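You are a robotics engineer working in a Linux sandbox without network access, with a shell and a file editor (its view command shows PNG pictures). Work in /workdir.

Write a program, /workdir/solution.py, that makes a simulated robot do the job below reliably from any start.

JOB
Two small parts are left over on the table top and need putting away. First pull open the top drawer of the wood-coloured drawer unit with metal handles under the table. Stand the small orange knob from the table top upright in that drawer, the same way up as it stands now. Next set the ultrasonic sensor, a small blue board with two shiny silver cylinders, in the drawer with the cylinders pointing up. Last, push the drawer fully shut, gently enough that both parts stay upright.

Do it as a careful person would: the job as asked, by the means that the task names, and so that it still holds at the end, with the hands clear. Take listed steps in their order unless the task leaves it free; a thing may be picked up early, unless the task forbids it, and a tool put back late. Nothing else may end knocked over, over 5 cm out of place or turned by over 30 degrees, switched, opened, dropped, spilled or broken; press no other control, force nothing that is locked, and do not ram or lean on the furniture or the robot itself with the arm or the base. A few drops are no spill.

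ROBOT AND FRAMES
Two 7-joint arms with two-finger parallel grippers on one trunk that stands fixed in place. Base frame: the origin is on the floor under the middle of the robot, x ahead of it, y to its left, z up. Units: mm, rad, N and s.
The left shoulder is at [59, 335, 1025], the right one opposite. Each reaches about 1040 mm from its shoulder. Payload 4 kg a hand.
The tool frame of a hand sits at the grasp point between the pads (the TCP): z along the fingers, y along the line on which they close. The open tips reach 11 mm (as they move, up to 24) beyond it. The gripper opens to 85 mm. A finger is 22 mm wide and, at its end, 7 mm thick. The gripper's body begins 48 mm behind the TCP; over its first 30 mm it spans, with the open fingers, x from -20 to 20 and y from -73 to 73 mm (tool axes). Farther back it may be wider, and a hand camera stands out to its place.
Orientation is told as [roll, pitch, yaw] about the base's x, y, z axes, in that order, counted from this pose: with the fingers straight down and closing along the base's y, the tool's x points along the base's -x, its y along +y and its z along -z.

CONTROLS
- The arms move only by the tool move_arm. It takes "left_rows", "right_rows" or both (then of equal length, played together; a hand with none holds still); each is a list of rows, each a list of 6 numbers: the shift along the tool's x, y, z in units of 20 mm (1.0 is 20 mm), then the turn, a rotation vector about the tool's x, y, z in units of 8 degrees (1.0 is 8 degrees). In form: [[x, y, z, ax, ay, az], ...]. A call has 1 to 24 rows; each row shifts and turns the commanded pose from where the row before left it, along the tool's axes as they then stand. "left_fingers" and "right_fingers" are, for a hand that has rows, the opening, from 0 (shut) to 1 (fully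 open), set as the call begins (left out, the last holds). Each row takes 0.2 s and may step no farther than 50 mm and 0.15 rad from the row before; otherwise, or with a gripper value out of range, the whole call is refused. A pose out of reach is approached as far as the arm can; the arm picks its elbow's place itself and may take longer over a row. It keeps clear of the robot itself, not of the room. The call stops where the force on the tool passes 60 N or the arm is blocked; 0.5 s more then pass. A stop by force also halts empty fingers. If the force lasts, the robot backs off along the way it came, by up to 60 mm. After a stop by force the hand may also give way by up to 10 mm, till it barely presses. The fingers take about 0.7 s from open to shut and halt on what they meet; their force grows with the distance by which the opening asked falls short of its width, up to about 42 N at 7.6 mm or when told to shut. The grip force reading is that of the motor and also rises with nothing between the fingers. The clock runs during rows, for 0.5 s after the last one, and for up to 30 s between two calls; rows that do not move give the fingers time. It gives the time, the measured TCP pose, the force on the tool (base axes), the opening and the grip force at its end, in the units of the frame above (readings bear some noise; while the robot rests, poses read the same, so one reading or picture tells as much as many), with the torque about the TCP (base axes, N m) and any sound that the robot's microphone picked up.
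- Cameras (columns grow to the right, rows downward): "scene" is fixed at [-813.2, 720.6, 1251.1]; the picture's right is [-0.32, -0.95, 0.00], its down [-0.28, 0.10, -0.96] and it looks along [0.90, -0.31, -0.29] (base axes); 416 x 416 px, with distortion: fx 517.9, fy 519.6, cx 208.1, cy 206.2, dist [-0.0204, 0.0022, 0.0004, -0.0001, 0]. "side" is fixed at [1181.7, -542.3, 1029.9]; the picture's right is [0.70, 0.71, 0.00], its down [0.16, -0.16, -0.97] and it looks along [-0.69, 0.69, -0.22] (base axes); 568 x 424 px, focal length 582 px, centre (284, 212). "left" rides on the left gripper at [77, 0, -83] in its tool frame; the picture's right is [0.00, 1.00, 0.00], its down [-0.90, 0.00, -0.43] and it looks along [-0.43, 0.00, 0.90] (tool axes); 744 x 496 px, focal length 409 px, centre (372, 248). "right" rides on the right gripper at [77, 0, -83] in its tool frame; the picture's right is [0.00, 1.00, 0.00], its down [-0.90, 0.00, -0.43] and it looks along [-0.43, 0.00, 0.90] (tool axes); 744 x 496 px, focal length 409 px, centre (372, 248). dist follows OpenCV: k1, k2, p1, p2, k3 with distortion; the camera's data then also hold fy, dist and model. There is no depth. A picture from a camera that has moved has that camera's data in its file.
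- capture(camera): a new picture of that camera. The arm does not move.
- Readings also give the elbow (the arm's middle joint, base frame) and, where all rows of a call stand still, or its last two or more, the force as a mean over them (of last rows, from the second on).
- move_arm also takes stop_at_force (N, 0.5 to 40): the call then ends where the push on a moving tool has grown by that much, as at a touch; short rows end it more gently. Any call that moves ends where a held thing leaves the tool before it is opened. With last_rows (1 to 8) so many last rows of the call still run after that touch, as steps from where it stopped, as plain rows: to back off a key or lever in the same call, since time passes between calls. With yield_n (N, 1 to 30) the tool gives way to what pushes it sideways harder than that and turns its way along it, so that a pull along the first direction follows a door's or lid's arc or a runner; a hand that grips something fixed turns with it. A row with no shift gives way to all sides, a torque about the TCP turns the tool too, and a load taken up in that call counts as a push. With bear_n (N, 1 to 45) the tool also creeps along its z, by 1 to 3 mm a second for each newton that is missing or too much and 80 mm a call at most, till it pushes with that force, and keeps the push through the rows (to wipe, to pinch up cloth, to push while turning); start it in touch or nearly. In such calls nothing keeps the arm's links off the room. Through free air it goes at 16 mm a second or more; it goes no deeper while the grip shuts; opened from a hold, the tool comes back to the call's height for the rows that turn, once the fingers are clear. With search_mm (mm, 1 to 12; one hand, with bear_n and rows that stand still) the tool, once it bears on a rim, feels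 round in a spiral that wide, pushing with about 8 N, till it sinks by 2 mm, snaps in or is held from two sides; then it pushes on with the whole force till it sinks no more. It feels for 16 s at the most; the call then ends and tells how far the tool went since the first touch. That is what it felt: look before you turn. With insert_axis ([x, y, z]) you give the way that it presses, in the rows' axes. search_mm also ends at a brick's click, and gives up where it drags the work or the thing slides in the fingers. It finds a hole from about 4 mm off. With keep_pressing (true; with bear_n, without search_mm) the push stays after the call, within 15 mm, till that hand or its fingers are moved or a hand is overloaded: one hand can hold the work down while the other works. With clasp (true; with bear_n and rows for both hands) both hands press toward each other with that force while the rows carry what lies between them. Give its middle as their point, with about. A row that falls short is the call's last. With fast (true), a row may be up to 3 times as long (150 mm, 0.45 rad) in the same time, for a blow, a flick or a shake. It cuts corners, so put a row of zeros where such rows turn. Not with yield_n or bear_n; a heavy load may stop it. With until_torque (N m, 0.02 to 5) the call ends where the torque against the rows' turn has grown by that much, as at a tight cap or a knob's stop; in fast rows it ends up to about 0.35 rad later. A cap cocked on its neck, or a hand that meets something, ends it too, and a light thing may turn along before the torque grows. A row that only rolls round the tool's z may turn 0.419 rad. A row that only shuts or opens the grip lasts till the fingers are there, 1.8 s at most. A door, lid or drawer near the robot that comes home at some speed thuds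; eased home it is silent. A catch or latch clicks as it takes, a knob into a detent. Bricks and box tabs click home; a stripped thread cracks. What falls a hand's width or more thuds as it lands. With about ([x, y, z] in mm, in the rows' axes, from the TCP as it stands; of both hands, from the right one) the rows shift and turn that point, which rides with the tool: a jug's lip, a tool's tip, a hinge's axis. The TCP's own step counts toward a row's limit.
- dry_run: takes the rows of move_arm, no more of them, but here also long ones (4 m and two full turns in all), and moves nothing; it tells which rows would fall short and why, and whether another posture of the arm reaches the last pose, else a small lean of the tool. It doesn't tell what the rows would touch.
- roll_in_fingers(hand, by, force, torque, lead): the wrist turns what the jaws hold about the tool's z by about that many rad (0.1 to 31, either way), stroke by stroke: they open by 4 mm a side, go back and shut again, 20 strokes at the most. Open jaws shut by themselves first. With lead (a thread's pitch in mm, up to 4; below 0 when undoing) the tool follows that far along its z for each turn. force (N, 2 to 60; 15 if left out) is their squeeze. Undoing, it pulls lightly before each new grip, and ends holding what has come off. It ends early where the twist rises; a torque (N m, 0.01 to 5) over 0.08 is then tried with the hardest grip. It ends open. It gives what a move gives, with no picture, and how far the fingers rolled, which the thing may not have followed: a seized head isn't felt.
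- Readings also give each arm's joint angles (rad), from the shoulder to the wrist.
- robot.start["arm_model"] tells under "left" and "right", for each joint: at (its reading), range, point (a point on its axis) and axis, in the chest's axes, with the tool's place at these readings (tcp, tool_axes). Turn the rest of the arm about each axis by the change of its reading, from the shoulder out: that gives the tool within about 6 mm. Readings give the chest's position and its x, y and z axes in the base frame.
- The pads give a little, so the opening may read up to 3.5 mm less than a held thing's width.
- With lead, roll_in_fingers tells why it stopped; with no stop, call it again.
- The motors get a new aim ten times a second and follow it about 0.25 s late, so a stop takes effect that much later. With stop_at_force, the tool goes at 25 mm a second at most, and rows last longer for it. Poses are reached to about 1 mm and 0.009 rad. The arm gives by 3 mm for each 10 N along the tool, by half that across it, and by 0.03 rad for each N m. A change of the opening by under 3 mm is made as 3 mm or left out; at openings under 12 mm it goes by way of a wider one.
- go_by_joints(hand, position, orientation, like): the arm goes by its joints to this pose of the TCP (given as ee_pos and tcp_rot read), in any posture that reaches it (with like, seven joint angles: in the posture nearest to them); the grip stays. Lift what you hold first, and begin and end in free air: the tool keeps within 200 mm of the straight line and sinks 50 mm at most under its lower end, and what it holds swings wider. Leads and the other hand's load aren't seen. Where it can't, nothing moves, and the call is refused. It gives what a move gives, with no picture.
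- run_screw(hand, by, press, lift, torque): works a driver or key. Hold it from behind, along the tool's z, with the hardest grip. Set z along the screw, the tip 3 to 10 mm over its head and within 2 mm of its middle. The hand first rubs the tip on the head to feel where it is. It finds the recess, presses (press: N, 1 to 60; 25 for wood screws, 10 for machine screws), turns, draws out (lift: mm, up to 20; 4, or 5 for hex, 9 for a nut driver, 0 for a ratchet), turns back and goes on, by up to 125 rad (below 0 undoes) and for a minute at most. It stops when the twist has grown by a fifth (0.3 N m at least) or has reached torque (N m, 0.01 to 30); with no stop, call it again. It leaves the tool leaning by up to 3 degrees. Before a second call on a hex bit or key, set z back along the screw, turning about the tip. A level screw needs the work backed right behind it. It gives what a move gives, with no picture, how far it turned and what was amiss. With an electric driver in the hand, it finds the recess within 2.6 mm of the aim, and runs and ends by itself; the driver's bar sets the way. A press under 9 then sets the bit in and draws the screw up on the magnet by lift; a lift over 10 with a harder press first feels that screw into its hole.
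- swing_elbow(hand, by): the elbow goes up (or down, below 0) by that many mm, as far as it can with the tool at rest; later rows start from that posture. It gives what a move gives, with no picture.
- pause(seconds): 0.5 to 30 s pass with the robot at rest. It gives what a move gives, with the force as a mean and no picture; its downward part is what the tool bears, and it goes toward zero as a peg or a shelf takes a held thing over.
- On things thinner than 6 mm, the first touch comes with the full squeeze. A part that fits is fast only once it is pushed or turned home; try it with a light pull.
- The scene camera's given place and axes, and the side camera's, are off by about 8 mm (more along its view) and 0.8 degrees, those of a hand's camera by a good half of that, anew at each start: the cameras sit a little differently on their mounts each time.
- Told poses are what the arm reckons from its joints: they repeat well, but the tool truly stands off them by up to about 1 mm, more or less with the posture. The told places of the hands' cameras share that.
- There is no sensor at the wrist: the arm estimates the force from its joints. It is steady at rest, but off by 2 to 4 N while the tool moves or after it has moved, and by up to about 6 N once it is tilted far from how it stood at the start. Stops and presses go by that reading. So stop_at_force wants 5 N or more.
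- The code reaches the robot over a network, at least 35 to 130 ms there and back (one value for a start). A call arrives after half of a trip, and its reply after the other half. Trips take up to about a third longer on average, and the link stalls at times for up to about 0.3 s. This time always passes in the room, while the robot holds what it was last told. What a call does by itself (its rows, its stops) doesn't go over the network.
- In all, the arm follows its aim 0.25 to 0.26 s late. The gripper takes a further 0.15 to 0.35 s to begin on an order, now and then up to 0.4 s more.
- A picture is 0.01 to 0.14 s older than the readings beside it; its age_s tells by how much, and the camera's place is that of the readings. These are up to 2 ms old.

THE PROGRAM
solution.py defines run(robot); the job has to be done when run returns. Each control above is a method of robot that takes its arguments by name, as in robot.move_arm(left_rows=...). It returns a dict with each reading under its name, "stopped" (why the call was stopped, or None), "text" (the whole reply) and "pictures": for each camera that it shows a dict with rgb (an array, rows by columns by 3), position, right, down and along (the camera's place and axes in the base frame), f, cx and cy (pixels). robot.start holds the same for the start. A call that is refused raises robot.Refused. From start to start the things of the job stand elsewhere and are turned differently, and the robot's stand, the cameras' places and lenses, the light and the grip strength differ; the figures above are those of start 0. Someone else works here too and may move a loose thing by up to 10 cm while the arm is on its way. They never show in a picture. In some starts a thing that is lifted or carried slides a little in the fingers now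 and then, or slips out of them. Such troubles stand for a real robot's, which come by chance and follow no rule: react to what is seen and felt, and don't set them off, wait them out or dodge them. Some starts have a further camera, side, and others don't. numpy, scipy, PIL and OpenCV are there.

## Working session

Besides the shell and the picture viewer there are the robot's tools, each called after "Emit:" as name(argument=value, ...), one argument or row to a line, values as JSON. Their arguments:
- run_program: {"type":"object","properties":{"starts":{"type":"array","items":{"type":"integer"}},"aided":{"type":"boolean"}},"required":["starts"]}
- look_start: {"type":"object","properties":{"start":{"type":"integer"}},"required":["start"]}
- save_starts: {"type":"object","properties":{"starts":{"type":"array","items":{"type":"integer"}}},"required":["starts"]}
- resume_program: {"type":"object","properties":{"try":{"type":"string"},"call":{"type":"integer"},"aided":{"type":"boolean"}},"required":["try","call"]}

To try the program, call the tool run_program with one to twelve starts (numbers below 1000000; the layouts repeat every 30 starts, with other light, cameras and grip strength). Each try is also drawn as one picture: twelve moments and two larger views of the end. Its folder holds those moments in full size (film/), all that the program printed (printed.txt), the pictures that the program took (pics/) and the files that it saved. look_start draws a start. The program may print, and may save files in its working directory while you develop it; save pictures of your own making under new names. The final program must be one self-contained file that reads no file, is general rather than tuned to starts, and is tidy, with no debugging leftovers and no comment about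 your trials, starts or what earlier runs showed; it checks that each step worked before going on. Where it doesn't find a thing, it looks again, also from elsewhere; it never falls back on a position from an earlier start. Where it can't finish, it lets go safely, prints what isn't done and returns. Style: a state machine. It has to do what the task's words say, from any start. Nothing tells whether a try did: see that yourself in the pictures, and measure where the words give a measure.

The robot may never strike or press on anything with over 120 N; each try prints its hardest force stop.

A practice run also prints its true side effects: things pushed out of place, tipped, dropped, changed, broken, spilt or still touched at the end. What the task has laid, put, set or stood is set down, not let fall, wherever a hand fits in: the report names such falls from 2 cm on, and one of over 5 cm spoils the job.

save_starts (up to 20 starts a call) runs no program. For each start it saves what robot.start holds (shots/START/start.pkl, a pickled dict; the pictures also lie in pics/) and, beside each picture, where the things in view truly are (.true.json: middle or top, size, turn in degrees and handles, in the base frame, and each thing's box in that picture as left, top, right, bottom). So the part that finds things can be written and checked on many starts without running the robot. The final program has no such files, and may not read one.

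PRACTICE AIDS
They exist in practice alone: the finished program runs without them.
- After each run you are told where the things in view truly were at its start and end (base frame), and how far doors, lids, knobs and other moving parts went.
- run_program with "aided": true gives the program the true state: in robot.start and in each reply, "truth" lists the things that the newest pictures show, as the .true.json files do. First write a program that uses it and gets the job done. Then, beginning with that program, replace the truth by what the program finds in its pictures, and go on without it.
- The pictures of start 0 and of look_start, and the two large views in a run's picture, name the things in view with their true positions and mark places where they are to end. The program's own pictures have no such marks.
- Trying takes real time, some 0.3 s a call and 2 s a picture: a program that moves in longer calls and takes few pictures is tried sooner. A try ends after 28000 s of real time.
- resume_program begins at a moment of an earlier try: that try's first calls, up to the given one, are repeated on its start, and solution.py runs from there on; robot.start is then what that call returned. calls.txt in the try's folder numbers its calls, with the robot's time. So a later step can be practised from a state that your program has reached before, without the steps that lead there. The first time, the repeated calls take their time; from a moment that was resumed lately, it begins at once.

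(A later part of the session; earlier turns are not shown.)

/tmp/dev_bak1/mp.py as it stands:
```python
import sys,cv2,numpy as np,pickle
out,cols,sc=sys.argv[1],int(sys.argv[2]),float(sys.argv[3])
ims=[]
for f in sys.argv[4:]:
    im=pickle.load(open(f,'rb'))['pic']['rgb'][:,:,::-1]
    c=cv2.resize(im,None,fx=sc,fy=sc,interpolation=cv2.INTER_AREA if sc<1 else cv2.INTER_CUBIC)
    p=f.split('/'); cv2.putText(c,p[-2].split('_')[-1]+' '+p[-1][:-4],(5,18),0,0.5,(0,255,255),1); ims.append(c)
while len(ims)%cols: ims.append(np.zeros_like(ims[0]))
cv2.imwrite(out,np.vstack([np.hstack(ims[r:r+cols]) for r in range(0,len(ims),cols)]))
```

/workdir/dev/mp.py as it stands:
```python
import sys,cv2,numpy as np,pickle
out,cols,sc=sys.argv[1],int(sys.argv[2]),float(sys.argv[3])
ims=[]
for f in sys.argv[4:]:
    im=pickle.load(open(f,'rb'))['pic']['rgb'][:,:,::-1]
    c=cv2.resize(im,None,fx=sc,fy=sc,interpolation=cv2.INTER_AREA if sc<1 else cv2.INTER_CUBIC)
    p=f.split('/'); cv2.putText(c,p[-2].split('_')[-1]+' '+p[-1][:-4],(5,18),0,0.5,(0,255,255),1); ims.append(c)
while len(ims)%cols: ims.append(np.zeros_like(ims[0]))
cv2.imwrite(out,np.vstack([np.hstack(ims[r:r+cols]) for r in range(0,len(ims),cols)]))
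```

```bash
cd /workdir; for d in runs/020_start*; do echo == $d; grep -E "DROP|TRUE|NOMOVE|GIVEUP|!!" $d/log.txt | grep -v "set_part_down: dropped" | sed 's/STATE //; s/; the commanded pose.*//' | cut -c1-130; done
```

```text
== runs/020_start32
DROP knob [118.  51. 290.]
TRUE knob [ 95.  10. -16.] tilt 180 yaw -54.0 seen 180 0.62 0 [-0.  0.]
TRUE knob [178.  48. -16.] tilt 180 yaw -153.0 seen 180 0.52 0 [ 0. -1.]
TRUE knob [211.  49. -14.] tilt 90 yaw -54.0 seen 90 0.56 40 [ 0. -0.]
TRUE knob [165.   1. -14.] tilt 90 yaw -178.0 seen 90 0.52 -90 [ 0. -0.]
TRUE knob [181. -53. -16.] tilt 0 yaw 159.0 seen 0 0.62 0 [-1. -2.]
DROP sensor [160. -10. 245.]
TRUE sensor [216. -47. -10.] tilt 101 yaw 79.0 seen 101 0.38 80 [1. 0.]
TRUE sensor [223.  26. -10.] tilt 101 yaw 122.0 seen 101 0.42 120 [1. 1.]
TRUE sensor [178.  44. -16.] tilt 0 yaw -103.0 seen 0 0.87 -103 [1. 3.]
!! The job is done.
== runs/020_start46
!! carry_part: stopped (left hand): the held thing left the tool
TRUE knob [162.  29. -17.] tilt 0 yaw 129.0 seen 0 0.62 0 [-1.  1.]
DROP knob [168. 142. 273.]
TRUE knob [138. 153. -15.] tilt 90 yaw -61.0 seen 90 0.46 -150 [ 1. -1.]
TRUE knob [202. -46. -15.] tilt 90 yaw -150.0 seen 90 0.56 120 [0. 0.]
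TRUE knob [211.  50. -17.] tilt 0 yaw 81.0 seen 0 0.65 0 [-0.  0.]
DROP sensor [184. 123. 226.]
!! The sensor is nowhere to be seen.
GIVEUP [('spare knob', array([211.,  50., -17.]), 0), ('ultrasonic sensor', array([ 82., 136., -17.]), 125)]
!! Not done: putting the sensor away, shutting the drawer.
== runs/020_start50
DROP knob [167. -31. 224.]
TRUE knob [130.  27. -17.] tilt 0 yaw 96.0 seen 0 0.7 0 [-1.  2.]
!! take_part: stopped in row 4 (right hand): the held thing left the tool
TRUE knob [109.  -0. -17.] tilt 180 yaw -177.0 seen 180 0.53 0 [0. 1.]
TRUE knob [194.  49. -15.] tilt 90 yaw 148.0 seen 90 0.57 60 [-0.  2.]
!! carry_part: stopped (right hand): the held thing left the tool
TRUE knob [122.  89. -15.] tilt 90 yaw -30.0 seen 90 0.48 60 [-1.  1.]
TRUE knob [194.  50. -17.] tilt 0 yaw 42.0 seen 0 0.61 0 [-0.  1.]
DROP sensor [118. 133. 258.]
!! The sensor is nowhere to be seen.
GIVEUP [('spare knob', array([194.,  50., -17.]), 0), ('ultrasonic sensor', array([ 91., 141., -11.]), 101)]
!! Not done: putting the sensor away, shutting the drawer.
== runs/020_start53
DROP knob [135.  74. 205.]
TRUE knob [115.  56. -12.] tilt 90 yaw 127.0 seen 90 0.45 -140 [1. 0.]
TRUE knob [182. -25. -12.] tilt 90 yaw 19.0 seen 90 0.44 110 [-1. -1.]
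!! set_part_down: the knob is no longer in the fingers
TRUE knob [219.  67. -12.] tilt 90 yaw -40.0 seen 90 0.62 50 [1. 1.]
TRUE knob [189. -55. -12.] tilt 90 yaw 36.0 seen 90 0.48 130 [ 0. -1.]
TRUE knob [164. -76. -14.] tilt 0 yaw -129.0 seen 0 0.62 0 [ 0. -0.]
DROP sensor [108. -83. 288.]
TRUE sensor [111. -81. -14.] tilt 0 yaw 25.0 seen 0 0.85 -156 [-4. -1.]
DROP sensor [178. 127. 213.]
TRUE sensor [163. 118. -14.] tilt 0 yaw -149.0 seen 0 0.86 30 [3. 2.]
DROP sensor [133.  99.  43.]
TRUE sensor [129. 102. -14.] tilt 0 yaw 121.0 seen 0 0.8 121 [ 2. -4.]
!! The job is done.
== runs/020_start55
!! carry_part: stopped (left hand): the held thing left the tool
TRUE knob [128. -27. -16.] tilt 180 yaw -113.0 seen 180 0.65 0 [-0.  0.]
TRUE knob [211. -48. -14.] tilt 90 yaw -58.0 seen 90 0.55 30 [0. 1.]
!! set_part_down: stopped in row 1 (right hand): the held thing left the tool
TRUE knob [169.  -0. -16.] tilt 180 yaw -90.0 seen 180 0.59 0 [1. 0.]
TRUE knob [195.  76. -14.] tilt 90 yaw 153.0 seen 90 0.54 60 [1. 0.]
TRUE knob [168. 101. -14.] tilt 90 yaw -6.0 seen 90 0.5 -100 [0. 0.]
!! carry_part: stopped (right hand): the held thing left the tool
TRUE knob [149.  56. -16.] tilt 0 yaw 56.0 seen 0 0.63 0 [-0. -0.]
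DROP knob [147.  78.  43.]
TRUE knob [145.  71. -16.] tilt 0 yaw 51.0 seen 0 0.49 0 [1. 0.]
DROP knob [152.  87. 232.]
TRUE knob [132. 103. -16.] tilt 0 yaw 51.0 seen 0 0.53 0 [0. 1.]
DROP knob [164.   2. 232.]
TRUE knob [144.   4. -16.] tilt 0 yaw -59.0 seen 0 0.57 0 [ 0. -0.]
!! carry_part: stopped (right hand): the held thing left the tool
TRUE knob [148.  -0. -14.] tilt 90 yaw -158.0 seen 90 0.53 110 [-0.  0.]
TRUE knob [195.  75. -16.] tilt 0 yaw 86.0 seen 0 0.66 0 [0. 0.]
DROP sensor [150.  40. 232.]
TRUE sensor [131.  58. -16.] tilt 0 yaw -137.0 seen 0 0.87 43 [3. 3.]
!! carry_part: stopped (right hand): the held thing left the tool
TRUE sensor [114. -13. -16.] tilt 0 yaw 157.0 seen 0 0.87 -24 [ 3. -2.]
!! carry_part: stopped (right hand): the held thing left the tool
TRUE sensor [149. -10. -16.] tilt 0 yaw 25.0 seen 0 0.73 25 [-4. -2.]
DROP sensor [143. 129. 230.]
TRUE sensor [180. 124. -16.] tilt 180 yaw 56.0 seen 180 0.34 50 [-0. -6.]
TRUE sensor [ 238. -112.  -16.] tilt 180 yaw 134.0 seen 180 0.39 130 [ 3. -3.]
!! carry_part: stopped (right hand): the held thing left the tool
TRUE sensor [ 231. -106.  -16.] tilt 180 yaw 128.0 seen 180 0.39 130 [ 5. -1.]
!! take_part: the fingers closed to 0 mm, which is not the sensor
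TRUE sensor [311. -49. -16.] tilt 180 yaw 127.0 seen 180 0.39 130 [ 5. -4.]
TRUE sensor [251.  -6. -16.] tilt 180 yaw 149.0 seen 180 0.42 150 [ 4. -3.]
!! carry_part: stopped (right hand): the held thing left the tool
TRUE sensor [191. -82. -16.] tilt 180 yaw -74.0 seen 180 0.34 100 [-0.  5.]
!! carry_part: stopped (right hand): the held thing left the tool
TRUE sensor [113.  30. -16.] tilt 180 yaw -22.0 seen 180 0.34 160 [-5.  0.]
TRUE sensor [ 166. -104.  -16.] tilt 180 yaw -94.0 seen 180 0.33 90 [-2.  5.]
TRUE sensor [ 219. -112.  -16.] tilt 180 yaw 126.0 seen 180 0.4 130 [ 3. -3.]
!! carry_part: stopped (right hand): the held thing left the tool
TRUE sensor [206. -60. -16.] tilt 0 yaw 176.0 seen 0 0.73 176 [ 4. -1.]
DROP sensor [ 124. -130.  227.]
TRUE sensor [ 87. -92. -16.] tilt 0 yaw -144.0 seen 0 0.83 35 [3. 2.]
!! The job is done.
== runs/020_start57
DROP knob [136.  -6. 122.]
TRUE knob [143. -12. -16.] tilt 0 yaw -71.0 seen 0 0.57 0 [ 1. -0.]
DROP knob [155. -28. 242.]
TRUE knob [145. -30. -16.] tilt 0 yaw -145.0 seen 0 0.6 0 [ 0. -1.]
DROP knob [ 128. -139.  237.]
TRUE knob [ 113. -103.  -14.] tilt 90 yaw -81.0 seen 90 0.53 -170 [2. 0.]
TRUE knob [196.  53. -16.] tilt 0 yaw 100.0 seen 0 0.66 0 [ 1. -0.]
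DROP sensor [176.  15. 216.]
TRUE sensor [234. -51. -16.] tilt 180 yaw -114.0 seen 180 0.41 70 [2. 3.]
!! take_part: the fingers closed to 28 mm, which is not the sensor
TRUE sensor [235. -48. -16.] tilt 180 yaw -111.0 seen 180 0.45 70 [4. 3.]
!! take_part: the fingers closed to 28 mm, which is not the sensor
TRUE sensor [237. -44. -16.] tilt 180 yaw -110.0 seen 180 0.44 70 [3. 4.]
TRUE sensor [201. -56. -16.] tilt 180 yaw -75.0 seen 180 0.36 100 [-0.  5.]
TRUE sensor [212. -49. -16.] tilt 125 yaw -146.0 seen 125 0.35 30 [6. 1.]
TRUE sensor [166. -33. -16.] tilt 125 yaw -83.0 seen 125 0.41 100 [-1.  2.]
TRUE sensor [200. -55. -16.] tilt 0 yaw 34.0 seen 0 0.84 33 [-2. -2.]
!! The job is done.
```

```bash
cd /workdir; for s in 46 50; do awk '/DROP sensor/{f=1} f' runs/020_start$s/log.txt | grep -E "spot|pic" | paste - - | cut -c1-110 | head -8; done; A=$(awk '/DROP sensor/{f=1} f' runs/020_start46/log.txt | grep -m1 pic | awk '{print $2}'); B=$(awk '/DROP sensor/{f=1} f' runs/020_start50/log.txt | grep -m1 pic | awk '{print $2}'); python3 dev/mp.py view/a.jpg 3 0.6 runs/020_start46/c{$A,$((A+1)),$((A+2))}_*.pkl runs/020_start50/c{$B,$((B+1)),$((B+2))}_*.pkl
```

```text
   pic 24	   spot sensor [ 632. -170.  489.] ([553.9, -20.9, 489.1], 0.38, 0, 'side', 101)
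   pic 25	   spot sensor [554. -21. 489.] None
   pic 26	   spot sensor [ 583. -260.  489.] None
   pic 27	   spot sensor [584. -80. 489.] ([560.7, -31.8, 489.1], 0.32, 0, 'side', 101)
   pic 28	   spot sensor [561. -32. 489.] None
   pic 29	   spot sensor [ 693. -260.  489.] None
   pic 30	   spot sensor [694. -80. 489.] None
   pic 31	   spot sensor [ 880. -170.  760.] None
   pic 25	   spot sensor [ 581. -169.  489.] None
   pic 26	   spot sensor [ 533. -259.  489.] None
   pic 27	   spot sensor [533. -79. 489.] ([512.7, -23.6, 489.0], 0.34, 100, 'side', 101)
   pic 28	   spot sensor [513. -24. 489.] None
   pic 29	   spot sensor [ 643. -259.  489.] None
   pic 30	   spot sensor [643. -79. 489.] None
   pic 31	   spot sensor [ 830. -169.  760.] None
   pic 32	   spot sensor [830. 131. 760.] None
```

View /workdir/view/a.jpg

```text
read_image /workdir/view/a.jpg failed: ret.returncode=1, ret.stderr=b'convert: the picture is 1338x8940 pixels; each side may be at most 4096\n'
```

```bash
cd /workdir/dev && wc -l p*.py && cat p4_job.py
```

```text
   67 p0_head.py
  152 p1a_pics.py
   31 p1b_handle.py
  220 p1c_parts.py
  375 p2_motion.py
  188 p3_plan.py
  488 p4_job.py
    6 prof.py
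 1527 total


# ---------------------------------------------------------------- the job

class Job:
    """A state machine. Each state is a method that returns the next state, or raises Trouble."""

    USUAL_TABLE_HEIGHT = 750.0      # only to aim the first views; the height is then measured
    CARRY_HEIGHT = 40.0
    VISITS = 20                     # of one state for one part, before the job is given up

    def __init__(self, robot):
        self.robot = robot
        self.room = Room()
        self.arms = Arms(robot, self.room)
        self.mounts = {hand: np.zeros(6) for hand in HANDS}
        self.hands = []             # those whose cameras have been measured
        self.hand = HANDS[0]        # the one at work
        self.overview = []          # the table as it was at first
        self.patch = None           # the surface round the part that is to be taken
        self.parts = make_parts()
        self.stroke = None
        self.grasp = None
        self.place = None
        self.failed_grasps = []
        self.failed_places = []
        self.ruled_out = []         # likenesses of a tipped part that could not be taken
        self.on_handle = False
        self.holding = False
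        self.opened = False
        self.shut = False
        self.visits = Counter()

    @property
    def table(self):
        return self.room.table

    @property
    def drawer(self):
        return self.room.drawer

    @property
    def drawer_moved(self):
        """Whether the drawer has come along with the hand, so that its line of travel is known."""
        return self.opened or bool(self.drawer and self.drawer.pulled > 15)

    @property
    def part(self):
        """The first part that is not yet put away, or None."""
        return next((part for part in self.parts if not part.stowed), None)

    def run(self):
        state = self.find_table
        while state:
            key = (state.__name__, self.part and self.part.name)
            self.visits[key] += 1
            if self.visits[key] > self.VISITS:
                state = self.give_up
            try:
                state = state()
            except (Trouble, self.robot.Refused) as trouble:
                print(f"{state.__name__}: {trouble}")
                state = self.recover

    # ------------------------------------------------------------ looking

    def picture(self, hand, shots=None):
        shots = shots or self.robot.capture(camera=hand)["pictures"]
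        return Picture(shots[hand], self.mounts[hand], self.arms.position(hand),
                       self.arms.axes(hand), self.arms.opening(hand))

    def use(self, hand):
        self.arms.park(OTHER[hand])
        self.hand = hand

    def look(self, aim, lean, distance, azimuth=None, roll=0.0, hands=None):
        """A picture of a place, by the nearest hand that can take it. Lean and roll are in degrees."""
        def remoteness(hand):
            return np.linalg.norm(self.arms.model[hand].shoulder - aim) - 100 * (hand == self.hand)

        for hand in sorted(hands or self.hands, key=remoteness):
            toward = azimuth_of(aim - self.arms.model[hand].shoulder) if azimuth is None else azimuth
            pose = self.arms.viewpoint(hand, aim, toward, np.radians(lean), np.radians(roll), distance)
            if pose:
                self.use(hand)
                self.arms.travel(hand, *pose)
                if self.arms.opening(hand) < 60:
                    self.arms.grip(hand, 70)
                return self.picture(hand)
        return None

    def in_drawer(self, foot):
        return foot[2] < self.table.top - 50

    def was_bare(self, foot, reach):
        """Whether the first views of the table showed nothing round this place."""
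        return min(patch.clutter(level_grid(foot, reach, 5.0)) for patch in self.overview) < 0.03

    def other_parts(self, part):
        return [other.seen.foot for other in self.parts if other.seen and other is not part]

    def may_lie(self, part, foot):
        """Whether a likeness of the tipped part here cannot be put down to something else."""
        for places, near in ((self.other_parts(part), 25), (self.ruled_out, 10)):
            if any(np.linalg.norm(foot - place) < near for place in places):
                return False
        away = np.linalg.norm((foot - part.left_at)[:2])
        return self.in_drawer(foot) or away < 60 or (away < 280 and self.was_bare(foot, 15))

    def spot(self, part, picture, centre, reach, tipped=False):
        """The best sighting of a part near a place on the table or in the drawer, or None."""
        if not picture:
            return None
        in_drawer = self.in_drawer(centre)
        patch = Patch(picture, centre if in_drawer else np.append(centre[:2], self.table.top), reach)

        def supported(seen):
            return self.drawer.covers(seen.foot) if in_drawer else 0 < self.table.depth(seen.foot) < 450

        found = list(filter(supported, part.find(patch)))
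        if tipped and not found:
            found = [seen for seen in filter(supported, part.find_tipped(patch)) if self.may_lie(part, seen.foot)]
        return max(found, key=lambda seen: seen.score, default=None)

    def drawer_middle(self):
        """The middle of as much of the drawer's floor as is out from under the table."""
        return self.drawer.point((Drawer.INSIDE_FRONT - self.table.depth(self.drawer.handle)) / 2, 0.0)

    def spots(self):
        """(cost, foot) for places in the drawer and, dearer, for bare places on the table over it."""
        seen, spots = self.part.seen, []
        for behind, aside in product(range(120, 260, 15), range(-100, 101, 25)):
            foot = self.drawer.point(behind, aside)
            spots.append((0.01 * max(self.table.depth(foot) + 40, 0) + 0.003 * abs(abs(aside) - 50), foot))
        middle = self.drawer.shut @ self.table.left
        for depth, along in product((55, 100), range(-120, 241, 60)):
            foot = self.table.point(depth, middle + along)
            if self.was_bare(foot, 45) and not (seen.upright and np.linalg.norm(foot - seen.foot) < 50):
                spots.append(((20 if seen.upright else 8) + 0.003 * abs(along), foot))
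        for other in self.other_parts(self.part) + [place.foot for place in self.failed_places]:
            gaps = [np.linalg.norm(foot - other) for _, foot in spots]
            spots = [(cost + 0.15 * max(90 - gap, 0), foot) for (cost, foot), gap in zip(spots, gaps) if gap > 65]
        return spots

    # ------------------------------------------------------------ states: the table and the drawer

    def find_table(self):
        if self.visits["find_table", self.part.name] == 1:
            pictures = [self.picture(hand, self.robot.start["pictures"]) for hand in HANDS]
        else:
            pictures = []
            for hand, turn in product(HANDS, (-0.7, 0.0, 0.7)):
                aim = self.arms.model[hand].shoulder * [1, 0.5, 0] + 650 * heading(turn)
                pictures.append(self.look(aim + self.USUAL_TABLE_HEIGHT * UP, 45, 480, hands=[hand]))
        self.room.table = find_edge([picture for picture in pictures if picture], self.USUAL_TABLE_HEIGHT)
        if not self.table:
            raise Trouble("the table's edge is not in sight")
        return self.measure_table

    def measure_table(self):
        """Three views by each hand that reaches the table give its height and the cameras' mounts."""
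        heights, self.hands, self.overview = [], [], []
        shift = (0, 120, -120)[(self.visits["measure_table", self.part.name] - 1) % 3]
        for hand in HANDS:
            shoulder = self.arms.model[hand].shoulder
            if self.table.depth(shoulder) < -800:
                continue
            along, away = shoulder @ self.table.left, 100 - self.table.depth(shoulder)
            inboard = np.sign(self.table.ahead - along)
            along += inboard * np.sqrt(max(650 ** 2 - away ** 2, 130 ** 2))
            for further in (shift, shift + 150):
                aim = self.table.point(100, along + inboard * further)
                pictures = [self.look(aim, lean, distance, roll=roll, hands=[hand])
                            for lean, roll, distance in ((55, 0, 400), (20, 80, 320), (20, -80, 320))]
                height = all(pictures) and calibrate(pictures, self.table, aim)
                if height:
                    heights.append(height)
                    self.hands.append(hand)
                    self.overview += [Patch(picture, np.append(aim[:2], height), 1) for picture in pictures]
                    break
        if not heights or np.ptp(heights) > 8:
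            raise Trouble("the views of the table do not agree on its height")
        self.table.top = float(np.mean(heights))
        self.room.table = fit_edge([patch.picture for patch in self.overview], self.table) or self.table
        return self.find_handle

    def top_handle(self, aim, lean, distance):
        picture = self.look(aim, lean, distance, self.table.azimuth)
        bars = find_handles(picture, self.table) if picture else []
        if self.drawer_moved:
            bars = [bar for bar in bars if np.linalg.norm(self.drawer.local(bar)[1:]) < 40]
        return next(iter(bars), None)

    def find_handle(self):
        """Looks along under the table for the highest handle, then nearer till two views agree."""
        if self.drawer_moved:
            aims = [self.drawer.handle]
        else:
            aims = [self.table.point(100, self.table.ahead / 3 + along, -250)
                    for along in (-100, -350, 150, -600, 400)]
        for aim in aims:
            bar = self.top_handle(aim, 60, 400)
            for lean, distance in ((75, 240), (62, 300), (70, 270)):
                if bar is None:
                    break
                before, bar = bar, self.top_handle(bar, lean, distance)
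                if bar is not None and np.linalg.norm(bar - before) < 8:
                    return self.note_handle((2 * bar + before) / 3)
        if self.drawer_moved:
            return self.note_handle(self.drawer.handle)
        raise Trouble("the top drawer's handle is not in sight")

    def note_handle(self, bar):
        if self.drawer_moved:
            self.drawer.pulled = max((self.drawer.shut - bar) @ self.table.inward, 0.0)
            self.drawer.shut = bar + self.table.inward * self.drawer.pulled
        else:
            self.room.drawer = Drawer(self.table, bar)
            self.stroke = plan_stroke(self.arms, self.drawer, self.hands)
        return self.shut_drawer if self.opened else self.open_drawer

    def take_handle(self):
        arms, stroke, pulled = self.arms, self.stroke, self.drawer.pulled
        self.use(stroke.hand)
        way = stroke.poses() if pulled < stroke.length / 2 else stroke.poses()[::-1]
        arms.travel(self.hand, *stroke.pose(pulled, 80), then=way[1:])
        arms.grip(self.hand, 36)
        self.on_handle = True
        if arms.feel(self.hand, *stroke.pose(pulled), step=6, force=12):
            raise Trouble("the fingers met something on their way to the handle")
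        arms.grip(self.hand, 0)
        self.check_handle()

    def check_handle(self):
        if not 7 < self.arms.opening(self.hand) < 16:
            raise Trouble("the handle is not in the fingers")

    def draw(self, pulled, step):
        """Moves the held drawer till it stands out by this much."""
        try:
            self.arms.slide(self.hand, *self.stroke.pose(pulled), step=step)
        finally:
            self.drawer.pulled = (self.drawer.shut - self.arms.position(self.hand)) @ self.table.inward
        self.check_handle()

    def leave_handle(self):
        self.arms.grip(self.hand, 30)
        self.on_handle = False
        self.back_away(70)

    def back_away(self, distance):
        arms = self.arms
        arms.slide(self.hand, arms.position(self.hand) - distance * arms.axes(self.hand)[:, 2])

    def open_drawer(self):
        self.take_handle()
        if self.drawer.pulled < Stroke.FLAT_RUN:
            self.draw(Stroke.FLAT_RUN, 10)
        self.draw(self.stroke.length, 12)
        self.opened = True
        self.leave_handle()
        return self.find_part

    def shut_drawer(self):
        """Pushes slowly, and the last of the way by feel, till the drawer goes no farther."""
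        self.take_handle()
        for pulled, step in ((Stroke.FLAT_RUN, 8), (15.0, 6)):
            if self.drawer.pulled > pulled:
                self.draw(pulled, step)
        home = self.arms.feel(self.hand, *self.stroke.pose(-20), step=1.5, force=14)
        self.drawer.pulled = (self.drawer.shut - self.arms.position(self.hand)) @ self.table.inward
        if not home or self.drawer.pulled > 4:
            raise Trouble("the drawer did not come home")
        self.leave_handle()
        return self.check_drawer

    def check_drawer(self):
        """Sees that the drawer has stayed where it was pushed."""
        for lean, distance in ((75, 240), (62, 300), (70, 270)):
            bar = self.top_handle(self.drawer.handle, lean, distance)
            if bar is not None and np.linalg.norm(bar - self.drawer.shut) < 6:
                self.shut = True
                return self.finish
        raise Trouble("the handle is not seen where the shut drawer has it")

    # ------------------------------------------------------------ states: the parts

    def hints(self, part):
        """Places where the part may be: where it was, then what earlier and new pictures suggest."""
        if part.seen:
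            yield part.seen.foot
        else:
            found = [self.spot(part, patch.picture, patch.centre, 350) for patch in self.overview]
            for seen in sorted(filter(None, found), key=lambda seen: -seen.score)[:2]:
                yield seen.foot
        middle = self.drawer.shut @ self.table.left
        table = [self.table.point(160, middle + along) for along in (0, 300, -250, 600)]
        drawer = [self.drawer.point(*at) for at in product((110, 220), (-90, 90)) if part.handled]
        places = drawer + table if part.seen and self.in_drawer(part.seen.foot) else table[:1] + drawer + table[1:]
        for lean, place in product((25, 45), places):
            in_drawer = self.in_drawer(place)
            picture = self.look(place, lean, 280 if in_drawer else 360)
            seen = self.spot(part, picture, place, 170 if in_drawer else 330, tipped=part.handled)
            if seen:
                yield seen.foot

    def find_part(self):
        """Follows each hint till the part is seen from close above, each time from another angle."""
        part = self.part
        for hint, lean in zip(self.hints(part), cycle((25, 40, 10))):
            for _ in range(3):
                picture = self.look(hint, lean, 220 if part.handled else 270)
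                seen = self.spot(part, picture, hint, 150, tipped=part.handled)
                if not seen:
                    break
                if np.linalg.norm(seen.foot - hint) < (50 if seen.upright else 15):
                    part.seen, self.patch = seen, Patch(picture, seen.foot, 1)
                    return self.plan_part
                hint = seen.foot
        print(f"The {part.name} is nowhere to be seen.")
        return self.give_up

    def plan_part(self):
        """Chooses the next move. A part that fell upright into the drawer is set down anew if that is safe."""
        part = self.part
        standing = part.seen.upright and self.in_drawer(part.seen.foot)
        move = None
        if not standing or (part.fell and not self.failed_grasps):
            move = plan_move(self.arms, part, self.patch, self.hands, self.spots(), self.failed_grasps)
        if standing and (not move or move[0].gap(self.room) < 15):
            part.stowed = True
            return self.check_parts
        if not move:
            self.ruled_out.append(part.seen.foot)
            raise Trouble(f"no hand can take the {part.name} where it is seen")
        self.grasp, self.place = move
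        return self.approach_part

    def follow_part(self, tolerance):
        """Looks whether the part is still before the fingers, and aims the grasp at it anew."""
        part, grasp = self.part, self.grasp
        seen = self.spot(part, self.picture(self.hand), part.seen.foot, 45)
        turn = seen and wrap(2 * (seen.azimuth - part.seen.azimuth)) / 2
        if not seen or np.linalg.norm(seen.foot - part.seen.foot) > tolerance or abs(turn) > 0.15:
            raise Trouble(f"the {part.name} is not seen where it was")
        part.seen = seen
        grasp.foot, grasp.azimuth = seen.foot, grasp.azimuth + turn

    def approach_part(self):
        arms, grasp = self.arms, self.grasp
        self.use(grasp.hand)
        self.failed_grasps.append(grasp)
        arms.travel(self.hand, *grasp.pose(back=110), then=[grasp.pose()])
        arms.grip(self.hand, grasp.opening)
        upright = self.part.seen.upright
        if upright:
            self.follow_part(12)
        arms.slide(self.hand, *grasp.pose(up=15, back=12))
        if upright:
            self.follow_part(6)
        return self.take_part

    def take_part(self):
        """Feels for the surface on both sides of the part, rises a little, grips and lifts."""
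        arms, grasp = self.arms, self.grasp
        self.part.left_at = grasp.foot
        touched = arms.feel(self.hand, *grasp.pose(up=-24), step=2.2)
        height = arms.position(self.hand)[2] - grasp.pose()[0][2] + grasp.touch_down()
        if not touched or height > 5:
            raise Trouble("the fingers did not come down on the bare surface")
        arms.slide(self.hand, *grasp.pose(up=height))
        width = arms.grip(self.hand, 0)
        narrowest = grasp.width if self.part.seen.upright else self.part.height
        if not narrowest - 4.5 < width < grasp.width + 4.5:
            arms.grip(self.hand, grasp.opening)
            self.ruled_out += [grasp.foot] * (width < 5)
            raise Trouble(f"the fingers closed to {width:.0f} mm, which is not the {self.part.name}")
        self.failed_grasps, self.ruled_out = [], []
        self.holding = True
        arms.slide(self.hand, *grasp.pose(up=self.CARRY_HEIGHT), step=10)
        return self.carry_part

    def check_hold(self):
        if self.arms.opening(self.hand) < 10:
            raise Trouble(f"the {self.part.name} is no longer in the fingers")

    def carry_part(self):
        """Carries the part low over the table, and past its edge only where the drawer lies below."""
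        arms, place = self.arms, self.place
        self.check_hold()
        here = arms.position(self.hand)
        descending = self.in_drawer(place.foot) and not self.in_drawer(here)
        way = [place.pose(back=130) if descending else place.pose(up=self.CARRY_HEIGHT), place.pose()]
        aside = self.drawer.local(here)[1]
        if descending and abs(aside) > 130:
            foot = self.table.point(50, self.drawer.shut @ self.table.left + 70 * np.sign(aside))
            stop = replace(place, foot=foot).pose(up=self.CARRY_HEIGHT)
            if np.isfinite(arms.posture(self.hand, [stop, *way])[1]):
                arms.travel(self.hand, *stop, then=way, carrying=True)
        arms.travel(self.hand, *way[0], then=way[1:], carrying=True)
        self.check_hold()
        return self.set_part_down

    def set_part_down(self):
        """Lowers the part till it stands on the surface, and only then lets go."""
        arms, place, part = self.arms, self.place, self.part
        upright = part.seen.upright
        self.failed_places.append(place)
        arms.slide(self.hand, *place.pose(up=10 if upright else 22, back=10))
        touched = arms.feel(self.hand, *place.pose(up=-18), step=2.2)
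        self.check_hold()
        if not touched or arms.position(self.hand)[2] > place.pose(up=14 if upright else 22)[0][2]:
            raise Trouble(f"the {part.name} did not come to stand")
        self.failed_places.pop()
        arms.grip(self.hand, arms.opening(self.hand) + 18)
        self.holding = part.fell = False
        part.seen, part.left_at = Sighting(place.foot, 0.0), place.foot
        part.stowed = upright and self.in_drawer(place.foot)
        self.back_away(130)
        return self.check_parts if part.stowed else self.find_part

    def check_parts(self):
        """Sees that all that has been put away stands upright in the drawer."""
        picture = self.picture(self.hand)
        for part in self.parts:
            if part.stowed:
                seen = self.spot(part, picture, part.seen.foot, 60)
                for lean, distance in ((25, 260), (40, 300)):
                    seen = seen or self.spot(part, self.look(part.seen.foot, lean, distance), part.seen.foot, 100)
                part.seen, part.stowed = seen or part.seen, bool(seen)
        return self.find_part if self.part else self.shut_drawer

    # ------------------------------------------------------------ states: endings and mishaps

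    def recover(self):
        """Frees the hand and takes the job up again at the step that failed."""
        arms = self.arms
        if self.on_handle:
            self.leave_handle()
            return self.find_handle
        if self.holding and arms.grip(self.hand, 0) < 10:
            self.holding, self.part.fell = False, True
            below = self.part.left_at = arms.position(self.hand)
            over_table = self.table.depth(below) > 0 and not self.in_drawer(below)
            self.part.seen = Sighting(np.append(below[:2], self.table.top) if over_table
                                      else self.drawer_middle(), 0.0)
        if self.table and arms.clearance(self.hand, arms.joints(self.hand)) < 30:
            self.back_away(70)
        if self.holding:
            self.place = plan_place(arms, self.place, self.spots())[1] or self.place
            return self.carry_part
        if not self.table:
            return self.find_table
        if not self.hands:
            return self.measure_table
        if self.opened and self.part:
            return self.find_part
        return self.find_handle

    def give_up(self):
        """Sets down what is held, lets go and stands clear."""
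        arms = self.arms
        try:
            if self.on_handle:
                self.leave_handle()
            if self.holding:
                arms.feel(self.hand, arms.position(self.hand) - 350 * UP, step=4)
                arms.grip(self.hand, arms.opening(self.hand) + 18)
                self.back_away(70)
        except (Trouble, self.robot.Refused) as trouble:
            print(f"give_up: {trouble}")
        return self.finish()

    def finish(self):
        for hand in (self.hand, OTHER[self.hand]):
            try:
                self.arms.park(hand)
            except (Trouble, self.robot.Refused) as trouble:
                print(f"finish: {trouble}")
        steps = [("opening the drawer", self.opened),
                 *((f"putting the {part.name} away", part.stowed) for part in self.parts),
                 ("shutting the drawer", self.shut)]
        undone = [step for step, done in steps if not done]
        print("Not done: " + ", ".join(undone) + "." if undone else "The job is done.")


def run(robot):
    Job(robot).run()
```

```bash
cd /workdir/dev && cat p3_plan.py
```

```text
# ---------------------------------------------------------------- plans

PITCH = np.radians(70.0)    # turns a part far enough to settle on its next face


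@dataclass
class Stroke:
    """How a hand holds the handle: it straightens up as the drawer comes out from under the table."""
    hand: str
    drawer: Drawer
    roll: float
    skew: float
    length: float

    FLAT_RUN = 100.0

    def pose(self, pulled, back=0.0):
        table = self.drawer.table
        lean = np.interp(pulled, [self.FLAT_RUN, self.length], np.radians([55, 27]))
        axes = tool_axes(table.azimuth, lean, self.roll) @ turn_y(self.skew)
        return self.drawer.shut - table.inward * pulled - axes[:, 2] * back, axes

    def poses(self):
        """From the approach to the shut drawer to the retreat from the open one."""
        along = [self.pose(pulled) for pulled in np.linspace(0, self.length, 5)]
        return [self.pose(0, 90), *along, self.pose(self.length, 65)]


def plan_stroke(arms, drawer, hands):
    """The hand, hold and length of pull that suit the arms best."""
    best = (np.inf, None)
    for hand, roll, skew, length in product(hands, (np.pi / 2, -np.pi / 2), (0, 0.3, 0.55),
                                            (340, 320, 300, 280, 260)):
        stroke = Stroke(hand, drawer, roll, -skew, length)
        cost = 0.025 * (340 - length) + 1.5 * skew
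        if cost >= best[0]:
            continue
        poses = stroke.poses()
        path, awkward = arms.sequence(hand, poses)
        centres, radii = arms.model[hand].balls(path, 20)
        gap = (box_distance(centres, Room.TRUNK) - radii).min()
        cost += awkward + 0.15 * max(35 - gap, 0)
        if cost < best[0] and gap > 10:
            best = (cost, stroke)
    if best[1] is None:
        raise Trouble("neither hand can work the drawer")
    return best[1]


@dataclass
class Grasp:
    """A hand's hold on a part that stands on a level surface, the finger tips just clear of it."""
    hand: str
    foot: np.ndarray
    azimuth: float
    lean: float
    width: float
    opening: float

    TIP_GAP = 3.0

    def pose(self, up=0.0, back=0.0):
        axes, low_side = tool_axes(self.azimuth, self.lean), -np.copysign(HALF_PAD, self.lean)
        corner = (self.foot + (self.TIP_GAP + up) * UP
                  + heading(self.azimuth) * low_side * np.cos(2 * self.lean))
        return corner - axes @ [low_side, 0.0, tip_reach(self.width) + back], axes

    def touch_down(self):
        """How far below its pose the hand is when the open fingers meet the surface."""
        return self.TIP_GAP + (tip_reach(self.width) - tip_reach(self.opening)) * np.cos(self.lean)

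    def footprint(self):
        """Points of the surface that the fingers cover on their way in."""
        aside = np.linspace(self.width / 2 + 7, self.opening / 2 + 12, 6)
        return grid(self.foot, heading(self.azimuth), heading(self.azimuth + np.pi / 2),
                    np.arange(-26.0, 15.0, 4.0), np.concatenate([aside, -aside]))

    def gap(self, room):
        """How far the hand stays from the furniture on its way in, the surface left out."""
        position, axes = self.pose()
        balls = np.vstack([finger_balls(self.opening) - [0, 0, 0, 4], HAND_BALLS])
        centres = position - np.outer([0, 40, 80, 130], axes[:, 2])[:, None] + balls[:, :3] @ axes.T
        centres[:, :6, 2] = np.maximum(centres[:, :6, 2], self.foot[2] + balls[:6, 3] + 31)
        return room.clearance(centres, balls[:, 3]).min()

    def cost(self, arms):
        """How tight and awkward this hold is; infinite if it cannot be taken."""
        gap = self.gap(arms.room)
        if gap < 5:
            return np.inf
        path, awkward = arms.sequence(self.hand, [self.pose(back=110), self.pose()])
        centres, radii = arms.model[self.hand].balls(path, self.opening)
        if arms.room.clearance(centres[:, -8:], radii[-8:]).min() < 10:
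            return np.inf
        stretch = arms.model[self.hand].stretch(*self.pose())
        return awkward + 0.1 * max(35 - gap, 0) + 30 * max(stretch - 0.95, 0)


def cheapest(options, further_cost):
    """The best of some (cost, option) pairs once a further, slow cost is added, with its whole cost."""
    best = (np.inf, None)
    for cost, option in sorted(options, key=lambda pair: pair[0]):
        if cost >= best[0]:
            break
        cost += further_cost(option)
        if cost < best[0]:
            best = (cost, option)
    return best


def holds(part, shoulder):
    """Ways to take a part as it lies: (azimuth, width, cost, pitches that turn it toward upright).

    A tipped part may also be taken askew; the closing fingers then draw it straight.
    """
    seen = part.seen
    ahead, back = ((), ()) if seen.upright else ((PITCH,), (-PITCH,)) if seen.on_side else ((PITCH, -PITCH),) * 2
    if part.depth is None and not seen.on_side:
        around = azimuth_of(seen.foot - shoulder) + np.radians(np.arange(-180, 180, 20))
        return [(azimuth, part.width, 0.0, ahead) for azimuth in around]
    ways = [(seen.azimuth, part.width, 0.0, ahead), (seen.azimuth + np.pi, part.width, 0.0, back)]
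    across = part.depth if seen.upright else np.ptp(part.extent(seen.tilt), axis=0)[0]
    for turn, skew in product((np.pi / 2, -np.pi / 2), np.radians([0] if seen.upright else range(-60, 61, 20))):
        width = across * np.cos(skew) + min(part.width, 2 * HALF_PAD + across) * abs(np.sin(skew))
        ways.append((seen.azimuth + turn + skew, width, 1.5 + 5 * abs(skew), ()))
    return ways


def plan_place(arms, grasp, spots, facing=None):
    """Where among the (cost, foot) spots a part held like this is best set down, and at what cost.

    A part that is still to be righted has its top toward facing, counted from the hand's azimuth;
    it is put where the hand can come at it from that side.
    """
    shoulder = arms.model[grasp.hand].shoulder
    most = 60 if grasp.lean > 0 and facing is None else 180
    options = [(cost + 0.2 * abs(turn), replace(grasp, foot=foot, azimuth=azimuth_of(foot - shoulder) + turn))
               for cost, foot in spots for turn in np.radians(np.arange(-most, most + 1, 20))]

    def further_cost(place):
        cost = place.cost(arms)
        if facing is not None and np.isfinite(cost):
            cost += replace(place, azimuth=place.azimuth + facing + np.pi, lean=np.radians(40)).cost(arms)
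        return cost

    return cheapest(options, further_cost)


def plan_move(arms, part, patch, hands, spots, failed):
    """The best grasp for a part and the place to take it to, or None. A tipped part is turned on the way."""
    seen, options, places = part.seen, [], {}
    upright = seen.upright
    for hand in hands:
        shoulder = arms.model[hand].shoulder
        for (azimuth, width, cost, pitches), spare, shift in product(
                holds(part, shoulder), (22.0, 12.0), (0,) if upright else (0, -6, 6)):
            grasp = Grasp(hand, seen.foot + shift * heading(azimuth), azimuth, 0.0, width,
                          width + spare + 8 * (upright and width == part.depth))
            cost += (22 - spare) / 10 + abs(shift) / 3 + 12 * patch.clutter(grasp.footprint())
            cost += 0.2 * abs(wrap(azimuth - azimuth_of(seen.foot - shoulder)))
            cost += sum(4 * np.cos((azimuth - other.azimuth) / 2) ** 20 for other in failed
                        if np.linalg.norm(other.foot - grasp.foot) < 15)
            for lean, pitch in product(np.radians(np.arange(-35, 56, 5)), (0.0, *pitches)):
                if pitch == 0 and lean > 0:
                    effort = 3 * abs(lean - np.radians(25)) + 6 * (not upright)
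                elif pitch != 0 and shift == 0 and -0.62 < lean + pitch < 0.97:
                    effort = 0.0
                else:
                    continue
                options.append((cost + effort, (replace(grasp, lean=lean), pitch)))

    def place_for(grasp, pitch):
        quarters = None if upright or pitch else round((seen.azimuth - grasp.azimuth) / (np.pi / 2)) % 4
        if quarters is not None and part.depth is None and not seen.on_side:
            quarters = 2
        width = grasp.width if upright or pitch else part.width
        key = (grasp.hand, round(grasp.lean + pitch, 2), width, quarters)
        if key not in places:
            held = replace(grasp, lean=grasp.lean + pitch, width=width, opening=width + 22)
            places[key] = plan_place(arms, held, spots, quarters and quarters * np.pi / 2)
        return places[key]

    def further_cost(option):
        cost = option[0].cost(arms)
        return cost + place_for(*option)[0] if np.isfinite(cost) else cost

    best = cheapest(options, further_cost)[1]
    return best and (best[0], place_for(*best)[1])
```

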